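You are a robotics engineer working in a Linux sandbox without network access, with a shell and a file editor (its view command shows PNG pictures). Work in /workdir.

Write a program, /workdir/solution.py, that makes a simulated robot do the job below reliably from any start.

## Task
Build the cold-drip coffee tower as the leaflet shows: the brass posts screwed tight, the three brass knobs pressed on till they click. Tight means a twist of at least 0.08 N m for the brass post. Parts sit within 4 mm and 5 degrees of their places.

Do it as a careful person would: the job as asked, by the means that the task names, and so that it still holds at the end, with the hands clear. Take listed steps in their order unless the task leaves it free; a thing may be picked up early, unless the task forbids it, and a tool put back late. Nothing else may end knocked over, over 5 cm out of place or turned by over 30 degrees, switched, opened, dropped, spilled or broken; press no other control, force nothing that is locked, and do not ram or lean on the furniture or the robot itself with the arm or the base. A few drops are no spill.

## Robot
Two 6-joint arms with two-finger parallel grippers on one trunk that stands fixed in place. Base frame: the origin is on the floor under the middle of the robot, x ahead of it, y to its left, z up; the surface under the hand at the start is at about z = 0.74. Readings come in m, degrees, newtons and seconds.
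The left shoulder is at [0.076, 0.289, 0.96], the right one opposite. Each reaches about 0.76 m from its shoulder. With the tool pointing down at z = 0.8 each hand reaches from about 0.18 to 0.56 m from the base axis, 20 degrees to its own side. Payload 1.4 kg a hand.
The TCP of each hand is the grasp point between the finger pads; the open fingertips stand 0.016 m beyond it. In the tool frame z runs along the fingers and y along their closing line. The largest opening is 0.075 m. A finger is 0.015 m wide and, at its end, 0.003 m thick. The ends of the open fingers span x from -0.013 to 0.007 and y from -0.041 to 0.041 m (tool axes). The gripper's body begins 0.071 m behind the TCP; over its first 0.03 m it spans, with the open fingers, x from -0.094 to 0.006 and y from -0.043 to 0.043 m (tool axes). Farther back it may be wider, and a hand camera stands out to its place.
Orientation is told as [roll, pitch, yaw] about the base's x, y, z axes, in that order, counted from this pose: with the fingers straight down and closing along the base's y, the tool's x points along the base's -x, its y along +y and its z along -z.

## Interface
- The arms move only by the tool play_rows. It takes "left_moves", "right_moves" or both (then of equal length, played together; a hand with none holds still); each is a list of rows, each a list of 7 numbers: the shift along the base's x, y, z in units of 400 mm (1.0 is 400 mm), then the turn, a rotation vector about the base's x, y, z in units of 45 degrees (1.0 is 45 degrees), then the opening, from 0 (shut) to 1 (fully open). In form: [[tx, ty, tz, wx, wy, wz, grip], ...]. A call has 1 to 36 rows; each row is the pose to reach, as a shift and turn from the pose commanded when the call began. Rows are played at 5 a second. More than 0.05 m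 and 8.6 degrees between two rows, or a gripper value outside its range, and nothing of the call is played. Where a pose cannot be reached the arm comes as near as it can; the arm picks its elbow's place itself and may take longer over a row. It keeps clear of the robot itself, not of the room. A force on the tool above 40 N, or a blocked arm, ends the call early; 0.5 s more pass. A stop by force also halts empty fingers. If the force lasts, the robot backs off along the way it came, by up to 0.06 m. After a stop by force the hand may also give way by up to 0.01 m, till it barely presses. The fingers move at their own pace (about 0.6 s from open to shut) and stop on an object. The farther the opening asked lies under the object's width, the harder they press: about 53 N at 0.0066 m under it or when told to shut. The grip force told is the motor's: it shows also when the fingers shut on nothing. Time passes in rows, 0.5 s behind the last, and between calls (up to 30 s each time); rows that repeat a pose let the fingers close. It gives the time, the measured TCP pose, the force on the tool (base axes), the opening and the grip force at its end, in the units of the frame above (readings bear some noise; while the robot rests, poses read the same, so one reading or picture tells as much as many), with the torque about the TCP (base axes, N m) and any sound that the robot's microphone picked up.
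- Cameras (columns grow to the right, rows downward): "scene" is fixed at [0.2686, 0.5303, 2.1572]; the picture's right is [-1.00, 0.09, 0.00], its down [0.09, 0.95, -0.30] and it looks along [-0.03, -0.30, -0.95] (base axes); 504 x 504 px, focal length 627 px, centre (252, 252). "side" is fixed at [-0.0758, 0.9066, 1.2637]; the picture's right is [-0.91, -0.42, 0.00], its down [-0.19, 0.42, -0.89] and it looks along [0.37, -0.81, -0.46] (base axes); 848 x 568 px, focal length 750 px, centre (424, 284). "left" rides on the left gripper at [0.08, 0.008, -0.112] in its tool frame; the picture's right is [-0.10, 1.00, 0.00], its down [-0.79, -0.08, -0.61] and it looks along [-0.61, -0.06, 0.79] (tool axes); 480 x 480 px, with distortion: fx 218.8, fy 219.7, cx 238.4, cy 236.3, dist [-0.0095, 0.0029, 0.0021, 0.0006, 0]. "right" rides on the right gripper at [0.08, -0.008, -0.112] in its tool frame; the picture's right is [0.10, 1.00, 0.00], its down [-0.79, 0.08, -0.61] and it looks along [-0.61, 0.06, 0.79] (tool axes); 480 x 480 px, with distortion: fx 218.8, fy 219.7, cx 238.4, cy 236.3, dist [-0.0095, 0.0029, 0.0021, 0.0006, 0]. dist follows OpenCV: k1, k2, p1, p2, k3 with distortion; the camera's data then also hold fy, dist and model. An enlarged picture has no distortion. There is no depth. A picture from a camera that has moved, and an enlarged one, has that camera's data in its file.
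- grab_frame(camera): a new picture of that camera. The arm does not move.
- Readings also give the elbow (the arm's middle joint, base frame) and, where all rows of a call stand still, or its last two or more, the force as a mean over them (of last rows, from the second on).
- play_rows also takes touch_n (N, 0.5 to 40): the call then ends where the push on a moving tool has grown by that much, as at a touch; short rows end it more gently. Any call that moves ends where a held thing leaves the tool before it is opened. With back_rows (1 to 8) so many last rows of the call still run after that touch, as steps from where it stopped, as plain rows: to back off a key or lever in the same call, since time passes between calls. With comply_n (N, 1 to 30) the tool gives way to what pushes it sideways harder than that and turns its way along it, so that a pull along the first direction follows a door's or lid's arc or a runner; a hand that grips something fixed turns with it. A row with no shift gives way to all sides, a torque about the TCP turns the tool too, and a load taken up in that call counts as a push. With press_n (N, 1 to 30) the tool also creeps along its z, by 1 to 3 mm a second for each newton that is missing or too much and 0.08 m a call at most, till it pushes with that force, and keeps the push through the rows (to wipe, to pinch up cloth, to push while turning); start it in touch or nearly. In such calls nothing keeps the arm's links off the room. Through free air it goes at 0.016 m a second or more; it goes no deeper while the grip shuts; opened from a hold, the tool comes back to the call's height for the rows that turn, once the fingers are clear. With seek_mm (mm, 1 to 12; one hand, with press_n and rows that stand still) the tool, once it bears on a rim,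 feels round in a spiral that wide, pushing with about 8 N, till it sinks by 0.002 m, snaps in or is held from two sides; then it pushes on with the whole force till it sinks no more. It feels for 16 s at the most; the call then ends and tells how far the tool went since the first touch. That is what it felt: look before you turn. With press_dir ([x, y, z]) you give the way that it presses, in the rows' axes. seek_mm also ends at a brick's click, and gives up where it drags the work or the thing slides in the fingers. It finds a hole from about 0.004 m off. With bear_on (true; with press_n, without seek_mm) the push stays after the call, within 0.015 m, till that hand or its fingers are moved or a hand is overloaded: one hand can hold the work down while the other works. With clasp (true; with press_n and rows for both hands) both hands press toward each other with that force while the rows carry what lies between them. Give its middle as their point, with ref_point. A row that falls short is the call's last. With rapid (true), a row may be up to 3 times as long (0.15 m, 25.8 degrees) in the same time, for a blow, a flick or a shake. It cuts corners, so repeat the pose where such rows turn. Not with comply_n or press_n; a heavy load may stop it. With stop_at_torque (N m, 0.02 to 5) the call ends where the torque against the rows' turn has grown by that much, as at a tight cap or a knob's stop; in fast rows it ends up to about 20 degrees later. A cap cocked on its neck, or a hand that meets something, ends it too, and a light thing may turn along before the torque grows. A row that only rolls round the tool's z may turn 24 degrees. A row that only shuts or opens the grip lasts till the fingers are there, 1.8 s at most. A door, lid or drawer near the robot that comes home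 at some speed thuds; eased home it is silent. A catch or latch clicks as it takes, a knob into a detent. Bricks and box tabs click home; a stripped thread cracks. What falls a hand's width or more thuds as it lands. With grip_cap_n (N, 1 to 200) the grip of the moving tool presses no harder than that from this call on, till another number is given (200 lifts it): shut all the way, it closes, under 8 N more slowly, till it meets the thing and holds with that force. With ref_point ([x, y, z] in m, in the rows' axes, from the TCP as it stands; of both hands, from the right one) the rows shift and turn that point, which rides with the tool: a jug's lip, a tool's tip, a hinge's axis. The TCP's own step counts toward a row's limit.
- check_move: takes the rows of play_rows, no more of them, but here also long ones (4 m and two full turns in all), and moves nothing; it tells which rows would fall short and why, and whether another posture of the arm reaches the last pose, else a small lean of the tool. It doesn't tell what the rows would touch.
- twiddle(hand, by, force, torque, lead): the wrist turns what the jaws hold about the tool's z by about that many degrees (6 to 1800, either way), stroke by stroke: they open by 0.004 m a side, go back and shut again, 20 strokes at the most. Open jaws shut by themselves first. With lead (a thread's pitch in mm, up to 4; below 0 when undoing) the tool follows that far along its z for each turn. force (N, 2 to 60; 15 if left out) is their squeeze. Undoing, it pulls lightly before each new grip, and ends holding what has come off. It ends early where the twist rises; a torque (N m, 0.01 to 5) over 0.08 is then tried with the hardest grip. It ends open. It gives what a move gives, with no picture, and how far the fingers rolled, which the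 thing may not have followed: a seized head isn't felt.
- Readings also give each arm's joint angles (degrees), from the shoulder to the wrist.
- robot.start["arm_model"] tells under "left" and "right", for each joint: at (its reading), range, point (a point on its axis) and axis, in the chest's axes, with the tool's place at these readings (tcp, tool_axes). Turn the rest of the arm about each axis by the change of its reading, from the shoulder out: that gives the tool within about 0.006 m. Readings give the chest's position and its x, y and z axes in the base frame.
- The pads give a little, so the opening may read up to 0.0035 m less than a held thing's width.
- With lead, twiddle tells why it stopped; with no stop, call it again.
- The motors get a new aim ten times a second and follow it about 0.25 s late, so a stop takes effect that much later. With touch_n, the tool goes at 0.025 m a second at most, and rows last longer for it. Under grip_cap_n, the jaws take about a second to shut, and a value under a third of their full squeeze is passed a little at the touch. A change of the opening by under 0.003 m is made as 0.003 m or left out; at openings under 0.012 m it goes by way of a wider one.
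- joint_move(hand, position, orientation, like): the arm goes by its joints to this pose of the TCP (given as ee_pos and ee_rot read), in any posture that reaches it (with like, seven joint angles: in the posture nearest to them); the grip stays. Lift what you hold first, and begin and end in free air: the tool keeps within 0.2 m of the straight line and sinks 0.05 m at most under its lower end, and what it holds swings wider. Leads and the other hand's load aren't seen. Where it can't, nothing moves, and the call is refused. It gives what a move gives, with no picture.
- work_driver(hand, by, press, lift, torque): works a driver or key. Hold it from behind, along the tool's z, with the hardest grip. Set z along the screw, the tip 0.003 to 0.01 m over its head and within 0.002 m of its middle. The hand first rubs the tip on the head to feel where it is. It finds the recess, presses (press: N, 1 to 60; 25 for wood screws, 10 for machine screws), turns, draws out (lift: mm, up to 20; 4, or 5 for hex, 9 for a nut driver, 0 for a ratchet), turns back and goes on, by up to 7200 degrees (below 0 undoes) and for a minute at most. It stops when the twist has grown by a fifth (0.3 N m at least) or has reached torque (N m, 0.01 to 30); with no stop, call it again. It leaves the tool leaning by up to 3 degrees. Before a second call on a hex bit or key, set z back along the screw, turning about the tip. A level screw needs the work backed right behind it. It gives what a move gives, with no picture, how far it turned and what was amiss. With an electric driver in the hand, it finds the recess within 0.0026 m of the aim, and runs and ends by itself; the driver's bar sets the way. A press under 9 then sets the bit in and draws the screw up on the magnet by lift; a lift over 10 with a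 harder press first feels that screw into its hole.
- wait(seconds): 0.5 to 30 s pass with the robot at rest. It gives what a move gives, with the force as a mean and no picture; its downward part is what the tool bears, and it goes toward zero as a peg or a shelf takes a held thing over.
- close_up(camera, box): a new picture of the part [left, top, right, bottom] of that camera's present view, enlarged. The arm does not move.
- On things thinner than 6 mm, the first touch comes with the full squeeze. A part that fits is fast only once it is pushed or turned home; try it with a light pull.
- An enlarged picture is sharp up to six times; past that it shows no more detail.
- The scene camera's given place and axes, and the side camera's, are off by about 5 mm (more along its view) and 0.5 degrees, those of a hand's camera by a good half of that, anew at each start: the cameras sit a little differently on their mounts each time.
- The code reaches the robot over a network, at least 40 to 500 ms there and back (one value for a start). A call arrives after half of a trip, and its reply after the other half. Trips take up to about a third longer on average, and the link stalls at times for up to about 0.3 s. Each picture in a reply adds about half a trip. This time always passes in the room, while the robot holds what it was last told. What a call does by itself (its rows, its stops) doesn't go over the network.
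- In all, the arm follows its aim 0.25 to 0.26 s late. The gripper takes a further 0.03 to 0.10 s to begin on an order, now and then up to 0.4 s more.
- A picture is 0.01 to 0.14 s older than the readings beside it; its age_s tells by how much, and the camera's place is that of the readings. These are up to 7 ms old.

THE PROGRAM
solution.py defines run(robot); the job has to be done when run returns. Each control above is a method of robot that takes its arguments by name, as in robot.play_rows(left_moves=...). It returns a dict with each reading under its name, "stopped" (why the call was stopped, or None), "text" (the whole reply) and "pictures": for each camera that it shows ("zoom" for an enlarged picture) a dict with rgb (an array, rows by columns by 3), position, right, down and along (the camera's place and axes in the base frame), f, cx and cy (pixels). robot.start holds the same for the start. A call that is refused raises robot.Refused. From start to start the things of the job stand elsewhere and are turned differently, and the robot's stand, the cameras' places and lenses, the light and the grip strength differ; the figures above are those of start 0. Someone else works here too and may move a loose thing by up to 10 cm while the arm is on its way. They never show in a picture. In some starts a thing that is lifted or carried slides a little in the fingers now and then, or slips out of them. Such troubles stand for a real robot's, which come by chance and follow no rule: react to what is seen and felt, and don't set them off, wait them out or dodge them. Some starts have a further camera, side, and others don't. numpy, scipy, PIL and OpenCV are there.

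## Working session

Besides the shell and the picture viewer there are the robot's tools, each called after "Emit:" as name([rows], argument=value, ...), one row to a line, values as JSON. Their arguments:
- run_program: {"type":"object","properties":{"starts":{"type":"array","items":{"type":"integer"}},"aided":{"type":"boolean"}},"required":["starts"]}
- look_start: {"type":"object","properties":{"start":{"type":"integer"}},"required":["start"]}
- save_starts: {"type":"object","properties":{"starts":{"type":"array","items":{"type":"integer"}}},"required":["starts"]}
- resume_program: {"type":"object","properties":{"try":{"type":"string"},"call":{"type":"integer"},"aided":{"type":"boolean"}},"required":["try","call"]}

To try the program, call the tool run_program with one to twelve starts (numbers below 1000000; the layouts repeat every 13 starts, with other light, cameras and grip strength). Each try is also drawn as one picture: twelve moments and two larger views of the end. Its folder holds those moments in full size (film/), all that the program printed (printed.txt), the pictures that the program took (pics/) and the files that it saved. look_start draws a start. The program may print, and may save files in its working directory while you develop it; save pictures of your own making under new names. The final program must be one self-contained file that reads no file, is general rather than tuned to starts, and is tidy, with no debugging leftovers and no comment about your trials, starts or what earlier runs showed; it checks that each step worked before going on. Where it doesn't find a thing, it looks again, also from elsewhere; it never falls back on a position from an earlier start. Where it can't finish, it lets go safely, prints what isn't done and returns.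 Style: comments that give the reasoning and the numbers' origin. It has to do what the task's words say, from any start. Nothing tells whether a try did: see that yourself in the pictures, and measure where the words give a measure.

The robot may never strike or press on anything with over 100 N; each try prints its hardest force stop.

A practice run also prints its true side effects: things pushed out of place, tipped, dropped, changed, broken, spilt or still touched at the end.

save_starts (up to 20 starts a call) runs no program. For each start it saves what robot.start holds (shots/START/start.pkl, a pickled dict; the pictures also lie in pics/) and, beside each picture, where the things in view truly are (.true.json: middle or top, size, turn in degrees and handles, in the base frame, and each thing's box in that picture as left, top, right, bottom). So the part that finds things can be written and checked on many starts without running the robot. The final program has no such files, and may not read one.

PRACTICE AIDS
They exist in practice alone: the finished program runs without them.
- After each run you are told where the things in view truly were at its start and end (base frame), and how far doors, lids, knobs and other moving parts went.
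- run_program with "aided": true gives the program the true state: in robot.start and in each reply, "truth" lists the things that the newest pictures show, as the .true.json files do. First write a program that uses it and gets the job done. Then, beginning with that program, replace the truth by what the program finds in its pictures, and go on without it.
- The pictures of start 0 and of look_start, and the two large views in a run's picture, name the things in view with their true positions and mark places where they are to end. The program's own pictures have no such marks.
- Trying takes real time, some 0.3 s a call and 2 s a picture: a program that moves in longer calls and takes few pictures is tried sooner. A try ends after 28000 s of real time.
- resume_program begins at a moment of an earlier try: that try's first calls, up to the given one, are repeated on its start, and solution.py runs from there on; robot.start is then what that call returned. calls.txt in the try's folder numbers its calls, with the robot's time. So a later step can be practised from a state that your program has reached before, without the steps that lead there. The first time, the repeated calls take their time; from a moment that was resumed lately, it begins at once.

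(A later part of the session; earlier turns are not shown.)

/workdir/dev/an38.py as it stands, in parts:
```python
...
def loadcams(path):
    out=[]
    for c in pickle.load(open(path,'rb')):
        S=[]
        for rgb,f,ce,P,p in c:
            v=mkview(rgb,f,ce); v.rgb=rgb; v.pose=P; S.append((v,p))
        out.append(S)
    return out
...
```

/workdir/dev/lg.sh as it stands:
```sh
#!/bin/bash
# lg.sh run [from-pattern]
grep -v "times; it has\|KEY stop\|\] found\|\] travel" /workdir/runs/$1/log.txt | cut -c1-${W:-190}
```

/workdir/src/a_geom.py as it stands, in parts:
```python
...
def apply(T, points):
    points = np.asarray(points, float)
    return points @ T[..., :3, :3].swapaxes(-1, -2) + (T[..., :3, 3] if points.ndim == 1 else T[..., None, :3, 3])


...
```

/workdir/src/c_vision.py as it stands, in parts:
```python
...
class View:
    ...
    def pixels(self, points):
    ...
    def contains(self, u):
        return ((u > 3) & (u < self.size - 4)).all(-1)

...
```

```bash
cd /workdir; dev/lg.sh 024_start54 | tail -60; grep "found" runs/024_start54/log.txt | tail -40 | cut -c1-200; ls runs/024_start54
```

```text
[470 850]   proof lag [-0.14 -0.34  0.31  0.99  0.26 -0.44] F [ 4.3 -5.1  1.2] M [0.22 0.35 0.07] w 13.9 g 55
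[474 857]   tower 0.78 [ 0.04 -0.14  0.38 -0.2   0.17  0.01]
[477 861]   gripped F [ 1.8 -1.5 -0.1] M [-0.02  0.04  0.03] w 14.3 g 29
[478 868]   stroke 1540 lag [ 0.41 -0.36  0.3   1.55 -0.73 -1.46] F [ 2.1 -0.1 -0.3] M [-0.15  0.01  0.17] w 14.1 g 27
[480 871]   proof lag [-0.15 -0.5   0.55  1.07  0.03 -1.69] F [ 2.7 -4.4  0.3] M [0.   0.08 0.27] w 13.9 g 55
[485 876]   tower 0.77 [-1.23  0.49  0.51  0.08  0.18 -0.39] close 0.83 [-0.03 -0.01 -0.17]
[485 876] INSPECT brass post 0.74 [ 0.01  0.04  0.01 -0.01 -0.06  0.  ]
[485 876] ==== checkpoint 04
[485 876] PICK carafe right cost 0.99 tilt 30 tip 33 [ 325.91 -350.71  740.  ]
[490 896] locate carafe 0.54 [-1.43  1.06 -1.26 -0.22  0.07  0.  ]
[496 902]   gripped F [1.7 1.2 0.2] M [-0.02  0.03 -0.04] w 57.2 g 27
[497 904]   lifted F [ 0.   0.  -3.3] M [ 0.01 -0.08  0.  ] w 57.2 g 26
[499 906]   held carafe 0.55 [-0.04 -0.46  0.41 -0.65  0.26  0.  ] w 57.2
[500 910] !! STOPPED stopped in row 7 (right hand): the held thing left the tool; the commanded pose is now the
[501 911] !! SETBACK Lost('the right hand has lost what it held')
[576 980] PICK carafe left cost 1.58 tilt 30 tip 33 [641.95 151.89 740.  ]
[580 1010] locate carafe 0.2 [-2.81 -2.35 -0.77  0.    0.   -0.  ]
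[580 1010] !! SETBACK Lost('the carafe is not where it was')
[660 1091] PICK carafe left cost 0.80 tilt 30 tip 33 [ 359.34 -134.14  740.  ]
[664 1122] locate carafe 0.28 [  6.37 -11.87  -1.84  -0.01  -0.01  -0.  ]
[664 1122] !! SETBACK Lost('the carafe is not where it was')
[742 1200] PICK carafe left cost 0.88 tilt 30 tip 33 [626.26 160.4  740.  ]
[746 1229] locate carafe 0.21 [ 4.02 -8.41 -0.84  0.   -0.   -0.  ]
[746 1229] !! SETBACK Lost('the carafe is not where it was')
[828 1306] PICK carafe left cost 4.24 tilt 45 tip 33 [671.18 133.5  740.  ]
[832 1337] locate carafe 0.17 [-20.08   8.83  -2.86  -0.02  -0.02  -0.  ]
[832 1337] !! SETBACK Lost('the carafe is not where it was')
[913 1419] !! SETBACK Lost('no carafe is to be seen')
[992 1503] !! SETBACK Lost('no carafe is to be seen')
[1066 1588] PICK carafe right cost 0.90 tilt 30 tip 33 [ 364.26 -116.97  740.  ]
[1069 1613] locate carafe 0.16 [ 8.66 13.79  2.48 -0.    0.    0.  ]
[1069 1613] !! SETBACK Lost('the carafe is not where it was')
[1069 1613] Traceback (most recent call last):
  File "solution.py", line 1903, in run
    try: (job.build if ck else job.work)()
         ~~~~~~~~~~~~~~~~~~~~~~~~~~~~~~~^^
  File "solution.py", line 1805, in work
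    self.build()
    ~~~~~~~~~~^^
  File "solution.py", line 1811, in build
    self.persist(lambda: self.fit_part(kind, at), at)
    ~~~~~~~~~~~~^^^^^^^^^^^^^^^^^^^^^^^^^^^^^^^^^^^^^
  File "solution.py", line 1799, in persist
    raise trouble
  File "solution.py", line 1793, in persist
    return step()
  File "solution.py", line 1811, in <lambda>
    self.persist(lambda: self.fit_part(kind, at), at)
                         ~~~~~~~~~~~~~^^^^^^^^^^
  File "solution.py", line 1744, in fit_part
    if not self.sits(self.bring(kind, at), at):
                     ~~~~~~~~~~^^^^^^^^^^
  File "solution.py", line 1716, in bring
    spot = self.pick(part, seat)
  File "solution.py", line 1493, in pick
    T = self.locate(arm, part)
  File "solution.py", line 1375, in locate
    raise Lost(f"the {kind.name} is not where it was")
<run_path>.Lost: the carafe is not where it was

[828 1306] found black post [310.17 213.29 754.  ] [(0.66, True)]
[828 1306] found tank [ 560.98 -247.28  740.  ] [(0.62, False)]
[828 1306] found carafe [671.18 133.5  740.  ] [(0.22, False)]
[913 1419] found black post [294.66 166.18 754.  ] [(1.2, True)]
[913 1419] found knob [279.33 -80.51 740.  ] [(1.02, True)]
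[913 1419] found pale shelf [527.02 366.   740.  ] [(1.0, True)]
[913 1419] found dark shelf [536.98 196.49 740.  ] [(0.98, True)]
[913 1419] found knob [570.75 -62.6  740.  ] [(0.97, True)]
[913 1419] found lid [ 499.37 -375.39  740.  ] [(0.9, True)]
[913 1419] found black post [335.25 257.98 754.  ] [(0.88, True)]
[913 1419] found knob [ 276.78 -230.48  740.  ] [(0.84, True)]
[913 1419] found screen [ 332.07 -194.45  740.  ] [(0.82, True)]
[913 1419] found black post [312.49 211.37 754.  ] [(0.81, True)]
[913 1419] found cup [ 465.68 -198.95  740.  ] [(0.77, True)]
[913 1419] found tank [ 560.99 -247.29  740.  ] [(0.63, False)]
[992 1503] found black post [291.6  159.44 754.  ] [(1.12, True)]
[992 1503] found knob [564.05 -68.34 740.  ] [(1.06, True)]
[992 1503] found pale shelf [527.82 361.9  740.  ] [(0.99, True)]
[992 1503] found dark shelf [537.17 192.36 740.  ] [(0.97, True)]
[992 1503] found knob [ 273.01 -232.45  740.  ] [(0.87, True)]
[992 1503] found lid [ 491.4  -380.29  740.  ] [(0.87, True)]
[992 1503] found screen [ 328.96 -197.94  740.  ] [(0.8, True)]
[992 1503] found cup [ 461.33 -201.77  740.  ] [(0.76, True)]
[992 1503] found black post [331.28 259.52 754.  ] [(0.76, True)]
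[992 1503] found black post [308.47 212.99 754.  ] [(0.74, True)]
[992 1503] found tank [ 560.97 -247.28  740.  ] [(0.62, False)]
[992 1503] found knob [282.15 -81.8  740.  ] [(0.53, False)]
[1066 1588] found black post [290.55 162.24 754.  ] [(1.23, True)]
[1066 1588] found knob [281.4  -80.97 740.  ] [(1.07, True)]
[1066 1588] found pale shelf [530.69 361.13 740.  ] [(0.99, True)]
[1066 1588] found dark shelf [539.46 192.16 740.  ] [(0.98, True)]
[1066 1588] found lid [ 498.23 -376.66  740.  ] [(0.9, True)]
[1066 1588] found knob [ 276.01 -230.84  740.  ] [(0.88, True)]
[1066 1588] found screen [ 331.41 -195.63  740.  ] [(0.81, True)]
[1066 1588] found knob [569.14 -64.32 740.  ] [(0.8, True)]
[1066 1588] found cup [ 464.  -200.1  740. ] [(0.77, True)]
[1066 1588] found black post [334.25 258.6  754.  ] [(0.76, True)]
[1066 1588] found black post [311.26 212.04 754.  ] [(0.69, True)]
[1066 1588] found tank [ 560.98 -247.28  740.  ] [(0.63, False)]
[1066 1588] found carafe [ 364.26 -116.97  740.  ] [(0.22, True)]
calls.txt
cams0.pkl
cams1.pkl
cams2.pkl
cams3.pkl
cams4.pkl
cams5.pkl
cams6.pkl
cams7.pkl
ck01_144.pkl
ck02_280.pkl
ck03_390.pkl
ck04_485.pkl
dbg
film
film.png
first.pkl
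joints.pkl
log.txt
pics
printed.txt
rec.pkl
solution.py
```

```bash
cd /workdir; cat dev/an38.py; cat dev/mont.py; cat dev/jl.py; cat dev/stat.py; ls dev
```

```text
exec(open('/workdir/dev/lib.py').read())
def loadcams(path):
    out=[]
    for c in pickle.load(open(path,'rb')):
        S=[]
        for rgb,f,ce,P,p in c:
            v=mkview(rgb,f,ce); v.rgb=rgb; v.pose=P; S.append((v,p))
        out.append(S)
    return out
if __name__=='__main__':
  for run in sys.argv[1:]:
    n=int(run.split('start')[1]); C=loadcams(f'runs/{run}/cams.pkl'); th=truth(n); w={k:k.count for k in KIT.values()}
    TR=[(c,*t[:3]) for c,S in enumerate(C) for t in detect(S,w,[])]
    b=max((t for t in TR if t[3] is BASE),key=lambda t:t[1]); sh=b[2][:2,3]-dict(th)['base'][:2,3]; out=[]; used=set()
    for name,S in th:
        m=[0,0,0]
        for i,(c,merit,T,k) in enumerate(TR):
            if k.name==name and norm(T[:2,3]-sh-S[:2,3])<.015: m[c]=max(m[c],merit); used.add(i)
        if m[0]<.45 or max(m[1:])<.45: out.append(f'{name}@{S[0,3]:.2f},{S[1,3]:.2f}:{m[0]:.2f}/{max(m[1:]):.2f}')
    print(n,' '.join(out),'| false',[f'{c}{k.name}@{T[0,3]:.2f},{T[1,3]:.2f}:{m:.2f}' for i,(c,m,T,k) in enumerate(TR) if i not in used and m>.27],flush=True)
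import sys,cv2,numpy as np
# mont.py cols size files...
cols,size=int(sys.argv[1]),int(sys.argv[2]); ims=[]
for f in sys.argv[3:]:
    im=cv2.imread(f); s=size/max(im.shape[:2]); im=cv2.resize(im,None,fx=s,fy=s,interpolation=cv2.INTER_AREA if s<1 else cv2.INTER_CUBIC)[:size,:size]
    ims.append(np.pad(im,((0,size-im.shape[0]),(0,size-im.shape[1]),(0,0))))
ims+=[ims[0]*0]*(-len(ims)%cols)
cv2.imwrite('/workdir/pics/a.png',np.vstack([np.hstack(ims[i:i+cols]) for i in range(0,len(ims),cols)]))
exec(open('/workdir/dev/lib.py').read())
def recs(run,name='joints'):
    out=[]
    with open(f'/workdir/runs/{run}/{name}.pkl','rb') as f:
        while True:
            try: out.append(pickle.load(f))
            except EOFError: return out
if __name__=='__main__' and len(sys.argv)>2:
    R={r[0]:r for r in recs(sys.argv[1],'rec')}; last=None
    for n,side,cmd,q,play in recs(sys.argv[1]):
        if int(sys.argv[2])<=n<=int(sys.argv[3]): print(n,'q',q/DEG,'dq',(q-last)/DEG if last is not None else '','lag',(cmd-q)/DEG,'F',R[n][3][side+'_wrist_force'])
        last=q
import sys,re,glob,collections,numpy as np
np.set_printoptions(precision=1,suppress=True)
D=collections.defaultdict(list)
for f in glob.glob(f'/workdir/runs/{sys.argv[1]}_start*/log.txt'):
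    for l in open(f):
        m=re.search(r'\] +(INSPECT|locate|held) ([a-z ]+?) ([\d.]+) \[(.*?)\]',l)
        if m: D[m[1],m[2]].append([float(m[3]),*map(float,m[4].split())])
for k in sorted(D):
    if k[0] in sys.argv[2:]:
        a=np.array(D[k]); print(*k,len(a),'score min %.2f med %.2f'%(a[:,0].min(),np.median(a[:,0])),'xy %.1f'%np.hypot(a[:,1],a[:,2]).max(),'z %.1f..%.1f'%(a[:,3].min(),a[:,3].max()),'rot %.1f'%np.linalg.norm(a[:,4:],axis=1).max())
an1.py
an10.py
an11.py
an12.py
an13.py
an14.py
an15.py
an16.py
an17.py
an18.py
an19.py
an2.py
an20.py
an21.py
an22.py
an23.py
an24.py
an3.py
an30.py
an31.py
an32.py
an33.py
an34.py
an35.py
an36.py
an37.py
an38.py
an39.py
an4.py
an5.py
an6.py
an7.py
an8.py
an9.py
ba.pkl
common.py
ed.py
exp1.py
exp2.py
exp3.py
exp4.py
exp5.py
exp6.py
exp7.py
exp8.py
hook.py
jl.py
kin0.py
lg.sh
lib.py
m_41.py
m_chk.py
m_dip.py
m_fric.py
m_short.py
main.py
mont.py
names.py
plan_all.py
poses1.pkl
shapefit.py
stat.py
vis0.py
```

View /workdir/runs/024_start54/film.png

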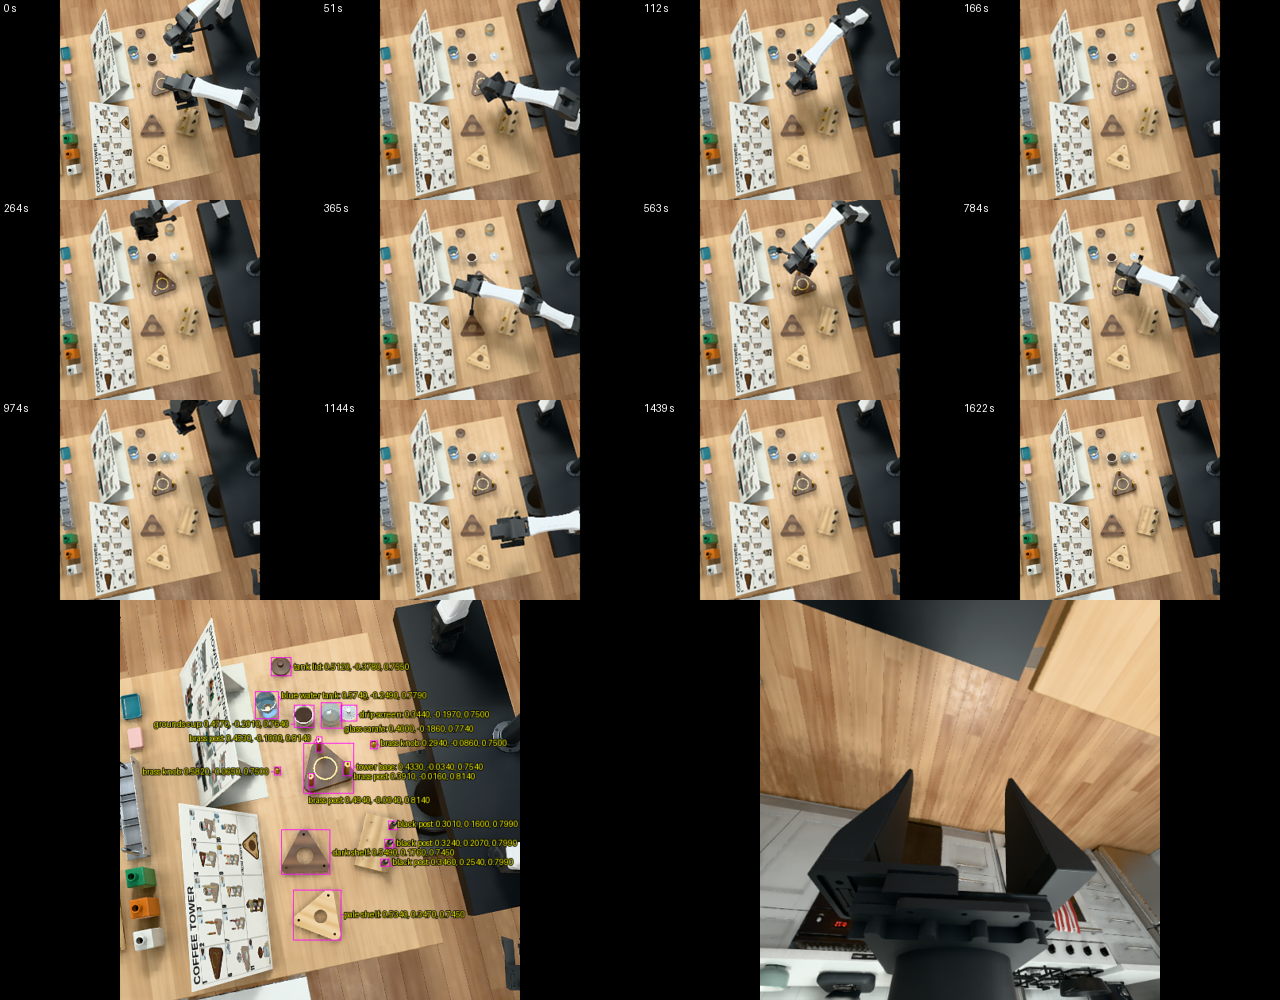

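```bash
cd /workdir; cat > dev/an40.py <<'E'
exec(open('/workdir/dev/an38.py').read().split("if __name__")[0])
C=loadcams('runs/024_start54/cams2.pkl')
P=np.array([.390,-.186,.77]); ims=[]
for c,S in enumerate(C):
    for v,p in S:
        u=v.pixels(apply(inv(v.pose),P))
        if v.contains(u):
            s=v.focal[0]/apply(inv(v.pose),P)[2]; h=int(.09*s); im=cv2.getRectSubPix(v.rgb,(2*h,2*h),tuple(map(float,u)))[:,:,::-1]
            im=cv2.resize(im,(330,330)); cv2.putText(im,f'{c} {p[0][:2]}',(3,14),0,.45,(0,0,255),1); ims.append(im)
ims+=[ims[0]*0]*(-len(ims)%4)
cv2.imwrite('pics/a.png',np.vstack([np.hstack(ims[i:i+4]) for i in range(0,len(ims),4)]))
E
python3 dev/an40.py
```

```text
(no output)
```

View /workdir/pics/a.png

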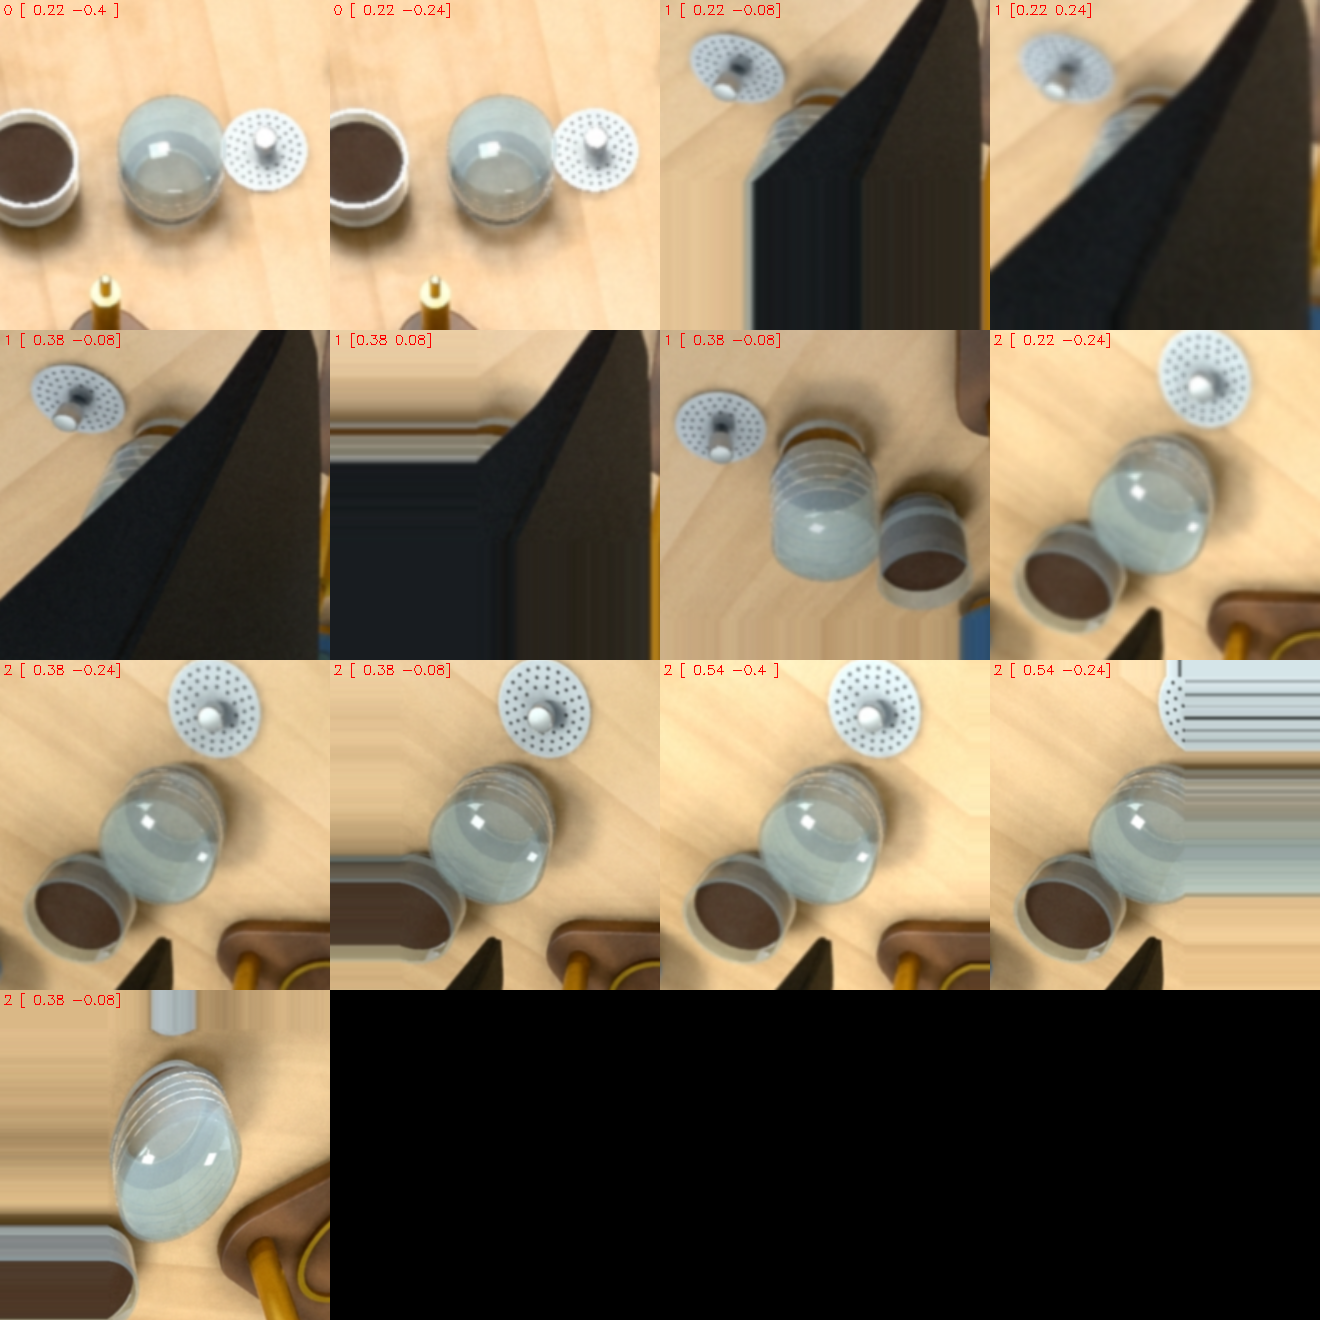

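```bash
cd /workdir; cat runs/024_start54/printed.txt; grep -h "left the tool" -B6 runs/0*/log.txt | grep -v "found" | cut -c1-170 | tail -60
```

```text
FAILED at 4 Lost('the carafe is not where it was')
[104 168] travel left [449.66 320.26 898.8 ] gap 30.0 slack 51.97430694311334
[106 192] locate brass post 0.73 158 [-0.56 -1.02 -0.76  0.2   0.02  0.  ]
[108 194]   settle 0.9049160289967421
[109 196]   gripped F [-0.2  0.7  0.5] M [-0.04 -0.1   0.02] w 14.0 g 57
[110 198]   lifted F [ 1.1  0.2 -2.5] M [-0.02 -0.05  0.03] w 14.0 g 57
[110 198] travel left [387.67 105.63 903.98] gap 30.0 slack 51.5293451444654
[111 201] !! STOPPED play_rows stopped in row 5 (left hand): the held thing left the tool; the commanded pose is now the measured one
[111 201] !! KEY stopped in row 5 (left hand) the held thing left the tool; the commanded pose is now the measured one
--
    goal = self.insert(arm, tip, at)
  File "solution.py", line 1570, in insert
    self.travel(arm, raised(self.base @ seat @ inv(H), self.approach(kind, tip)))
    ~~~~~~~~~~~^^^^^^^^^^^^^^^^^^^^^^^^^^^^^^^^^^^^^^^^^^^^^^^^^^^^^^^^^^^^^^^^^^
  File "solution.py", line 1122, in travel
    raise Trouble(f"the {arm.side} arm stopped: {arm.reply['stopped']}")
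<run_path>.Trouble: the left arm stopped: stopped in row 5 (left hand): the held thing left the tool; the commanded pose is now the measured one
--
[487 889] travel right [ 321.52 -347.02  841.56] gap 30.0 slack 33.64384604298333
[490 896] locate carafe 0.54 [-1.43  1.06 -1.26 -0.22  0.07  0.  ]
[496 902]   gripped F [1.7 1.2 0.2] M [-0.02  0.03 -0.04] w 57.2 g 27
[497 904]   lifted F [ 0.   0.  -3.3] M [ 0.01 -0.08  0.  ] w 57.2 g 26
[499 906]   held carafe 0.55 [-0.04 -0.46  0.41 -0.65  0.26  0.  ] w 57.2
[499 906] travel right [426.01 -38.02 937.76] gap 30.0 slack 39.15056785391955
[500 910] !! STOPPED stopped in row 7 (right hand): the held thing left the tool; the commanded pose is now the
--
[1105 1468] travel right [ 550.66 -263.71  790.09] gap 30.0 slack 43.06901277737909
[1108 1476] locate knob 0.65 [ 2.44  2.7  -3.26 -0.02  0.01  0.  ]
[1115 1482]   gripped F [-0.3  0.9  0. ] M [-0.01  0.02  0.02] w 16.6 g 51
[1116 1484]   lifted F [-0.1 -0.4 -3. ] M [ 0.04 -0.04  0.03] w 17.8 g 0
[1118 1485]   held knob 0.72 [-0.  0. -0.  0.  0.  0.] w 0.0
[1118 1485] travel right [491.14 142.01 984.19] gap 30.0 slack 41.98874101998285
[1119 1487] !! STOPPED stopped in row 1 (right hand): the held thing left the tool; the commanded pose is now the
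```

```bash
cd /workdir; dev/lg.sh 024_start62 | awk '/checkpoint 11/{f=1} f' | grep -v "^  \|^    " | cut -c1-150 | head -120
```

```text
[906 1247] ==== checkpoint 11
[906 1247] PICK pale shelf left cost 1.18 tilt 38 tip 2 [670.28 419.32 740.  ]
[909 1258] locate pale shelf 0.66 [ 3.78 -7.14 -2.89  0.41  0.06 -0.17]
[909 1258] PICK pale shelf left cost 2.19 tilt 38 tip 2 [677.57 415.84 737.11]
[912 1266] locate pale shelf 0.65 [1.91 2.07 0.03 0.38 0.07 0.18]
[923 1275]   gripped F [5.8 1.7 0.8] M [-0.1   0.03  0.03] w 26.2 g 51
[924 1276]   lifted F [ 6.2  2.  -2.1] M [-0.04 -0.01  0.02] w 25.8 g 51
[926 1277]   held pale shelf 0.51 [ 0.  0. -0. -0.  0.  0.] w 25.6
[929 1286]   held pale shelf 0.78 [-0.09  0.2  -0.34  0.57 -0.5  -0.04] w 25.6
[930 1286]   tower 0.63 [-1.14 -1.97  0.61 -0.14 -0.34 -0.94]
[934 1289]   held pale shelf 0.78 [-0.09  0.17 -0.37  0.55 -0.51 -0.05] w 25.6
[935 1289]   tower 0.64 [ 0.41 -0.52  0.09 -0.18 -0.25 -0.12] close 0.64 [-0.01  0.01  0.01]
[939 1293]   land [-0.61 -0.62 18.  ]
[940 1294]    dip [-1.38 -1.21 16.07]
[941 1296]    dip [ 0.55 -3.34 15.43]
[944 1298]   held pale shelf 0.78 [ 0.01  0.03 -0.28 -0.1  -0.81  0.19] w 25.6
[945 1298]   tower 0.63 [-0.05 -0.12  0.15  0.12 -0.16  0.82] close 0.63 [ 0.02 -0.07 -0.02]
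[952 1305]   land [-1.01 -0.06 18.  ]
[953 1306]    dip [-1.08 -0.12 16.9 ]
[954 1308]    dip [ 1.26  0.02 16.45]
[957 1310]   held pale shelf 0.78 [-0.34  0.28 -0.44  0.82  0.71 -0.02] w 25.6
[958 1310]   tower 0.65 [ 0.11  0.21  0.18 -0.25 -0.21 -0.61] close 0.66 [0.01 0.02 0.03]
[961 1313]   land [-2.32 -0.26 18.  ]
[962 1314]    dip [ 0.21 -0.17 16.12]
[963 1316]    dip [ 3.78 -1.03 14.66]
[964 1317]    down 0.0 [ 2.11 -0.41 13.58] F [ 2.6 -0.4  0.1] M [-0.05 -0.08 -0.05] w 25.6 g 51
[965 1318]    down 2.5 [ 1.15  0.02 10.32] F [ 0.5 -0.7  2.3] M [-0.16 -0.02  0.05] w 25.6 g 51
[966 1319]    down 2.5 [2.21 0.16 9.45] F [0.8 1.  6.3] M [-0.07 -0.04 -0.03] w 25.6 g 51
[969 1322]   held pale shelf 0.78 [ 1.07 -0.57 -0.77 -1.63 -4.19  1.25] w 25.6
[970 1322]   tower 0.61 [ 0.1  -0.4  -0.46  0.13 -0.01  0.76] close 0.61 [ 0.06 -0.04 -0.01]
[976 1327]   land [ 1.12  0.25 18.  ]
[977 1329]    dip [ 1.53 -0.29 17.01]
[978 1330]    dip [ 4.78 -1.34 16.82]
[981 1332]   held pale shelf 0.78 [ 0.65 -0.51 -0.35 -1.45 -2.05  1.05] w 25.6
[982 1332]   tower 0.64 [ 0.44  0.6  -0.14 -0.21 -0.06 -0.52] close 0.65 [ 0.    0.02 -0.03]
[990 1339]   land [-4.81  0.49 18.  ]
[991 1340]    dip [-3.57  0.68 14.7 ]
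[992 1342]    down 0.0 [ 0.84 -0.6  13.64] F [1.2 0.  1.3] M [0.16 0.01 0.  ] w 25.6 g 51
[993 1343]    down 2.5 [ 0.16 -0.6   9.07] F [-1.9 -0.5  3.1] M [0.13 0.01 0.03] w 25.6 g 51
[994 1344]    down 2.5 [ 6.18 -0.16  7.52] F [ 1.6 -0.4  8.2] M [0.17 0.06 0.03] w 25.6 g 51
[995 1345]    down 2.5 [ 6.08 -0.36  7.46] F [-4.1  0.2  4. ] M [ 0.   -0.12 -0.02] w 25.6 g 51
[998 1348]   held pale shelf 0.36 [-0.52  0.55  0.36  2.64  2.53 -0.26] w 25.6
[999 1348]   tower 0.61 [-0.27  0.98 -0.71 -0.07  0.1   0.48] close 0.61 [ 0.02 -0.04 -0.02]
[1006 1354]   land [-1.07 -0.71 18.  ]
[1007 1355]    dip [-1.25 -2.15 17.61]
[1008 1357]    dip [-0.18 -4.68 16.44]
[1011 1359]   held pale shelf 0.39 [ 0.15  0.02  1.55  0.3  -0.3  -0.52] w 25.6
[1012 1359]   tower 0.66 [-0.38  0.18 -0.21 -0.16  0.02  0.08] close 0.65 [-0.01  0.02  0.03]
[1017 1364]   land [-3.55 -0.39 18.  ]
[1018 1365]    dip [-2.88 -2.42 18.88]
[1019 1366]    dip [-2.61 -7.1  15.28]
[1022 1369]   held pale shelf 0.34 [ 0.26 -0.08  1.86  0.22 -0.03  0.36] w 25.6
[1023 1369]   tower 0.66 [ 0.16 -1.19  0.02 -0.17 -0.03 -0.24] close 0.66 [ 0.02 -0.02  0.  ]
[1029 1374]   land [ 2.2  -0.35 18.  ]
[1030 1376]    dip [ 0.23 -0.77 10.7 ]
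[1031 1377]    down 0.0 [ 2.35 -0.29  8.45] F [ 5.  -0.8  2.6] M [-0.08  0.01 -0.01] w 25.6 g 51
[1032 1378]    down 0.0 [ 2.16 -0.73  5.2 ] F [-2.2  1.1  1. ] M [-0.11 -0.04 -0.01] w 25.6 g 51
[1033 1379]    down 0.0 [ 2.36 -0.84  5.18] F [ 1.7 -0.2  2.1] M [-0.12 -0.04 -0.01] w 25.6 g 51
[1034 1381]    down 2.5 [ 1.05 -0.05  1.57] F [-1.7  2.3  4.6] M [-0.12 -0.02  0.  ] w 25.4 g 51
[1035 1382]    down 2.5 [1.36 0.08 1.63] F [-1.7  0.6  3.3] M [-0.08 -0.14 -0.04] w 25.4 g 51
[1040 1385]   tower 0.63 [-0.39  0.76  0.16 -0.25 -0.1   0.28] close 0.64 [-0.05  0.06  0.09]
[1040 1385] INSPECT pale shelf 0.74 [ 0.27 -0.66 -0.09  0.04  0.11  0.16]
[1040 1385] ==== checkpoint 12
[1040 1385] PICK knob left cost 0.66 tilt 45 tip 5 [ 470.52 -226.19  740.  ]
[1043 1396] locate knob 0.64 [ 4.28  0.39  2.5  -0.01  0.02  0.  ]
[1053 1404]   settle 4.394245910815229
[1054 1405]   gripped F [ 5.3 -5.5 -0.4] M [0.07 0.06 0.03] w 17.0 g 52
[1055 1407]   lifted F [ 6.5 -6.4 -3.4] M [-0.03 -0.03  0.02] w 17.0 g 51
[1057 1408]   held knob 0.66 [-0.36 -0.03 -0.14 -0.32 -0.13 -0.  ] w 17.0
[1060 1416]   held knob 0.62 [-0.32 -0.04 -0.18 -0.17 -0.08 -0.  ] w 17.0
[1061 1416]   tower 0.60 [-0.69  0.75  0.28 -0.18 -0.04  0.47]
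[1065 1419]   held knob 0.63 [-0.31 -0.05 -0.19 -0.18 -0.08  0.  ] w 17.0
[1066 1419]   tower 0.60 [ 0.39 -0.08 -0.3  -0.2   0.04 -0.06] close 0.65 [ 0.03 -0.11 -0.18]
[1074 1426]   land [-0.47 -0.1   8.  ]
[1075 1428]    dip [-1.3  -0.05  0.94]
[1076 1429]   push 8 [-0.43  0.28 -1.85] F [-0.2 -0.3  7.3] M [ 0.   -0.09 -0.05] w 16.8 g 51
[1077 1430]   push 11 [-1.39  1.07 -2.84] F [-2.   2.1  7.7] M [-0.08 -0.21 -0.02] w 16.8 g 52
[1078 1431]   push 13 [-1.69  1.12 -3.25] F [ 0.7  0.4 11. ] M [-0.03 -0.11  0.  ] w 16.8 g 51
[1079 1433] !! STOPPED stopped in row 2 (left hand): the arm was blocked; the commanded pose is now the measured 
[1086 1437]   tower 0.59 [ 0.11 -0.03  0.31 -0.17 -0.07 -0.01] close 0.78 [ 0.14 -0.03 -0.31]
[1086 1437] INSPECT knob 0.61 [-0.21  0.15  1.    0.15 -0.21 -0.  ]
[1086 1437] PRESS ON TOP left 2.968575649055988
[1089 1444]   tower 0.54 [ 2.61 -1.54  0.59 -0.    0.04 -0.31]
[1093 1449]   push 8 [-0.54  0.49 -2.88] F [-3.2  1.   5.6] M [-0.04 -0.08 -0.02] w 8.0 g 0
[1094 1450]   push 11 [-0.8   2.   -3.45] F [-5.6  2.3  5.8] M [ 0.01 -0.18  0.01] w 8.0 g 0
[1095 1451]   push 14 [-0.75  1.86 -4.27] F [ 3.9 -1.2 13.1] M [ 0.   -0.11 -0.04] w 8.0 g 0
[1096 1452]   push 17 [-0.54  2.21 -6.17] F [-2.6  0.6 15.3] M [-0.06 -0.09 -0.05] w 8.2 g 2
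[1097 1453]   push 20 [-1.25  2.44 -6.4 ] F [ 2.5 -1.1 17.5] M [-0.04 -0.14 -0.06] w 8.2 g 1
[1098 1454]   push 24 [-1.01  3.25 -7.11] F [ 0.4 -0.2 18.3] M [-0.01 -0.2   0.02] w 8.2 g 1
[1099 1455] !! HEARD snap
[1099 1455]   push 27 [-2.66  3.71 -9.52] F [-3.4  2.1 19.2] M [-0.04 -0.31  0.  ] w 8.2 g 2
[1104 1459]   tower 0.56 [-0.83  1.93  0.52 -0.04 -0.01  0.13] close 0.41 [ 0.   -0.01 -0.04]
[1104 1459] INSPECT knob 0.47 [-0.15  0.51 -0.01 -0.11 -0.2   0.  ]
[1104 1459] ==== checkpoint 13
[1104 1459] PICK knob right cost 1.71 tilt 52 tip 5 [ 556.45 -268.58  740.  ]
[1108 1476] locate knob 0.65 [ 2.44  2.7  -3.26 -0.02  0.01  0.  ]
[1115 1482]   gripped F [-0.3  0.9  0. ] M [-0.01  0.02  0.02] w 16.6 g 51
[1116 1484]   lifted F [-0.1 -0.4 -3. ] M [ 0.04 -0.04  0.03] w 17.8 g 0
[1118 1485]   held knob 0.72 [-0.  0. -0.  0.  0.  0.] w 0.0
[1119 1487] !! STOPPED stopped in row 1 (right hand): the held thing left the tool; the commanded pose is now the
[1120 1488] !! SETBACK Lost('the right hand has lost what it held')
[1198 1549] PICK knob right cost 1.71 tilt 52 tip 5 [ 560.9  -268.27  740.  ]
[1201 1565] locate knob 0.66 [-2.83  0.27 -3.26 -0.02  0.02  0.  ]
[1208 1571]   gripped F [ 0.7  0.5 -0.1] M [-0.02  0.03 -0.04] w 16.6 g 51
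[1209 1572]   lifted F [-0.1 -0.3 -3.3] M [ 0.03 -0.07 -0.02] w 16.6 g 51
[1211 1573]   held knob 0.63 [-0.29 -0.38  0.44 -0.54  0.13 -0.  ] w 16.6
[1214 1582]   held knob 0.69 [-0.42 -0.27  0.5  -0.65  0.04 -0.  ] w 16.6
[1215 1582]   tower 0.59 [ 3.45 -2.25 -0.04  0.23  0.18  0.37]
[1219 1586]   held knob 0.68 [-0.31 -0.26  0.46 -0.46  0.13 -0.  ] w 16.6
[1220 1586]   tower 0.54 [-1.82  1.06  0.46  0.14 -0.09 -0.72] close 0.63 [-0.1  -0.13  0.06]
[1221 1588]   land [-0.91 -0.24  8.  ]
[1222 1589]    dip [-0.41 -0.17  1.26]
[1223 1590]   push 8 [-1.33 -1.14 -2.9 ] F [-0.2 -1.4  6.8] M [ 0.07 -0.03  0.  ] w 16.6 g 51
[1224 1591]   push 10 [-1.98 -1.76 -3.6 ] F [0.2 0.5 7.2] M [ 0.06 -0.1   0.02] w 16.6 g 51
[1225 1592]   push 12 [-2.72 -1.77 -5.74] F [-3.8 -3.8  9.9] M [ 0.08 -0.03 -0.07] w 16.6 g 51
[1226 1594] !! STOPPED stopped in row 2 (right hand): the arm was blocked; the commanded pose is now the measured
[1226 1594] !! HEARD snap
[1233 1599]   tower 0.59 [-1.09 -1.04 -0.36  0.1   0.13  0.85] close 0.62 [ 0.3   0.38 -0.04]
[1233 1599] INSPECT knob 0.59 [ 0.04 -0.07  0.64  0.06  0.02  0.  ]
[1233 1599] ==== checkpoint 14
```

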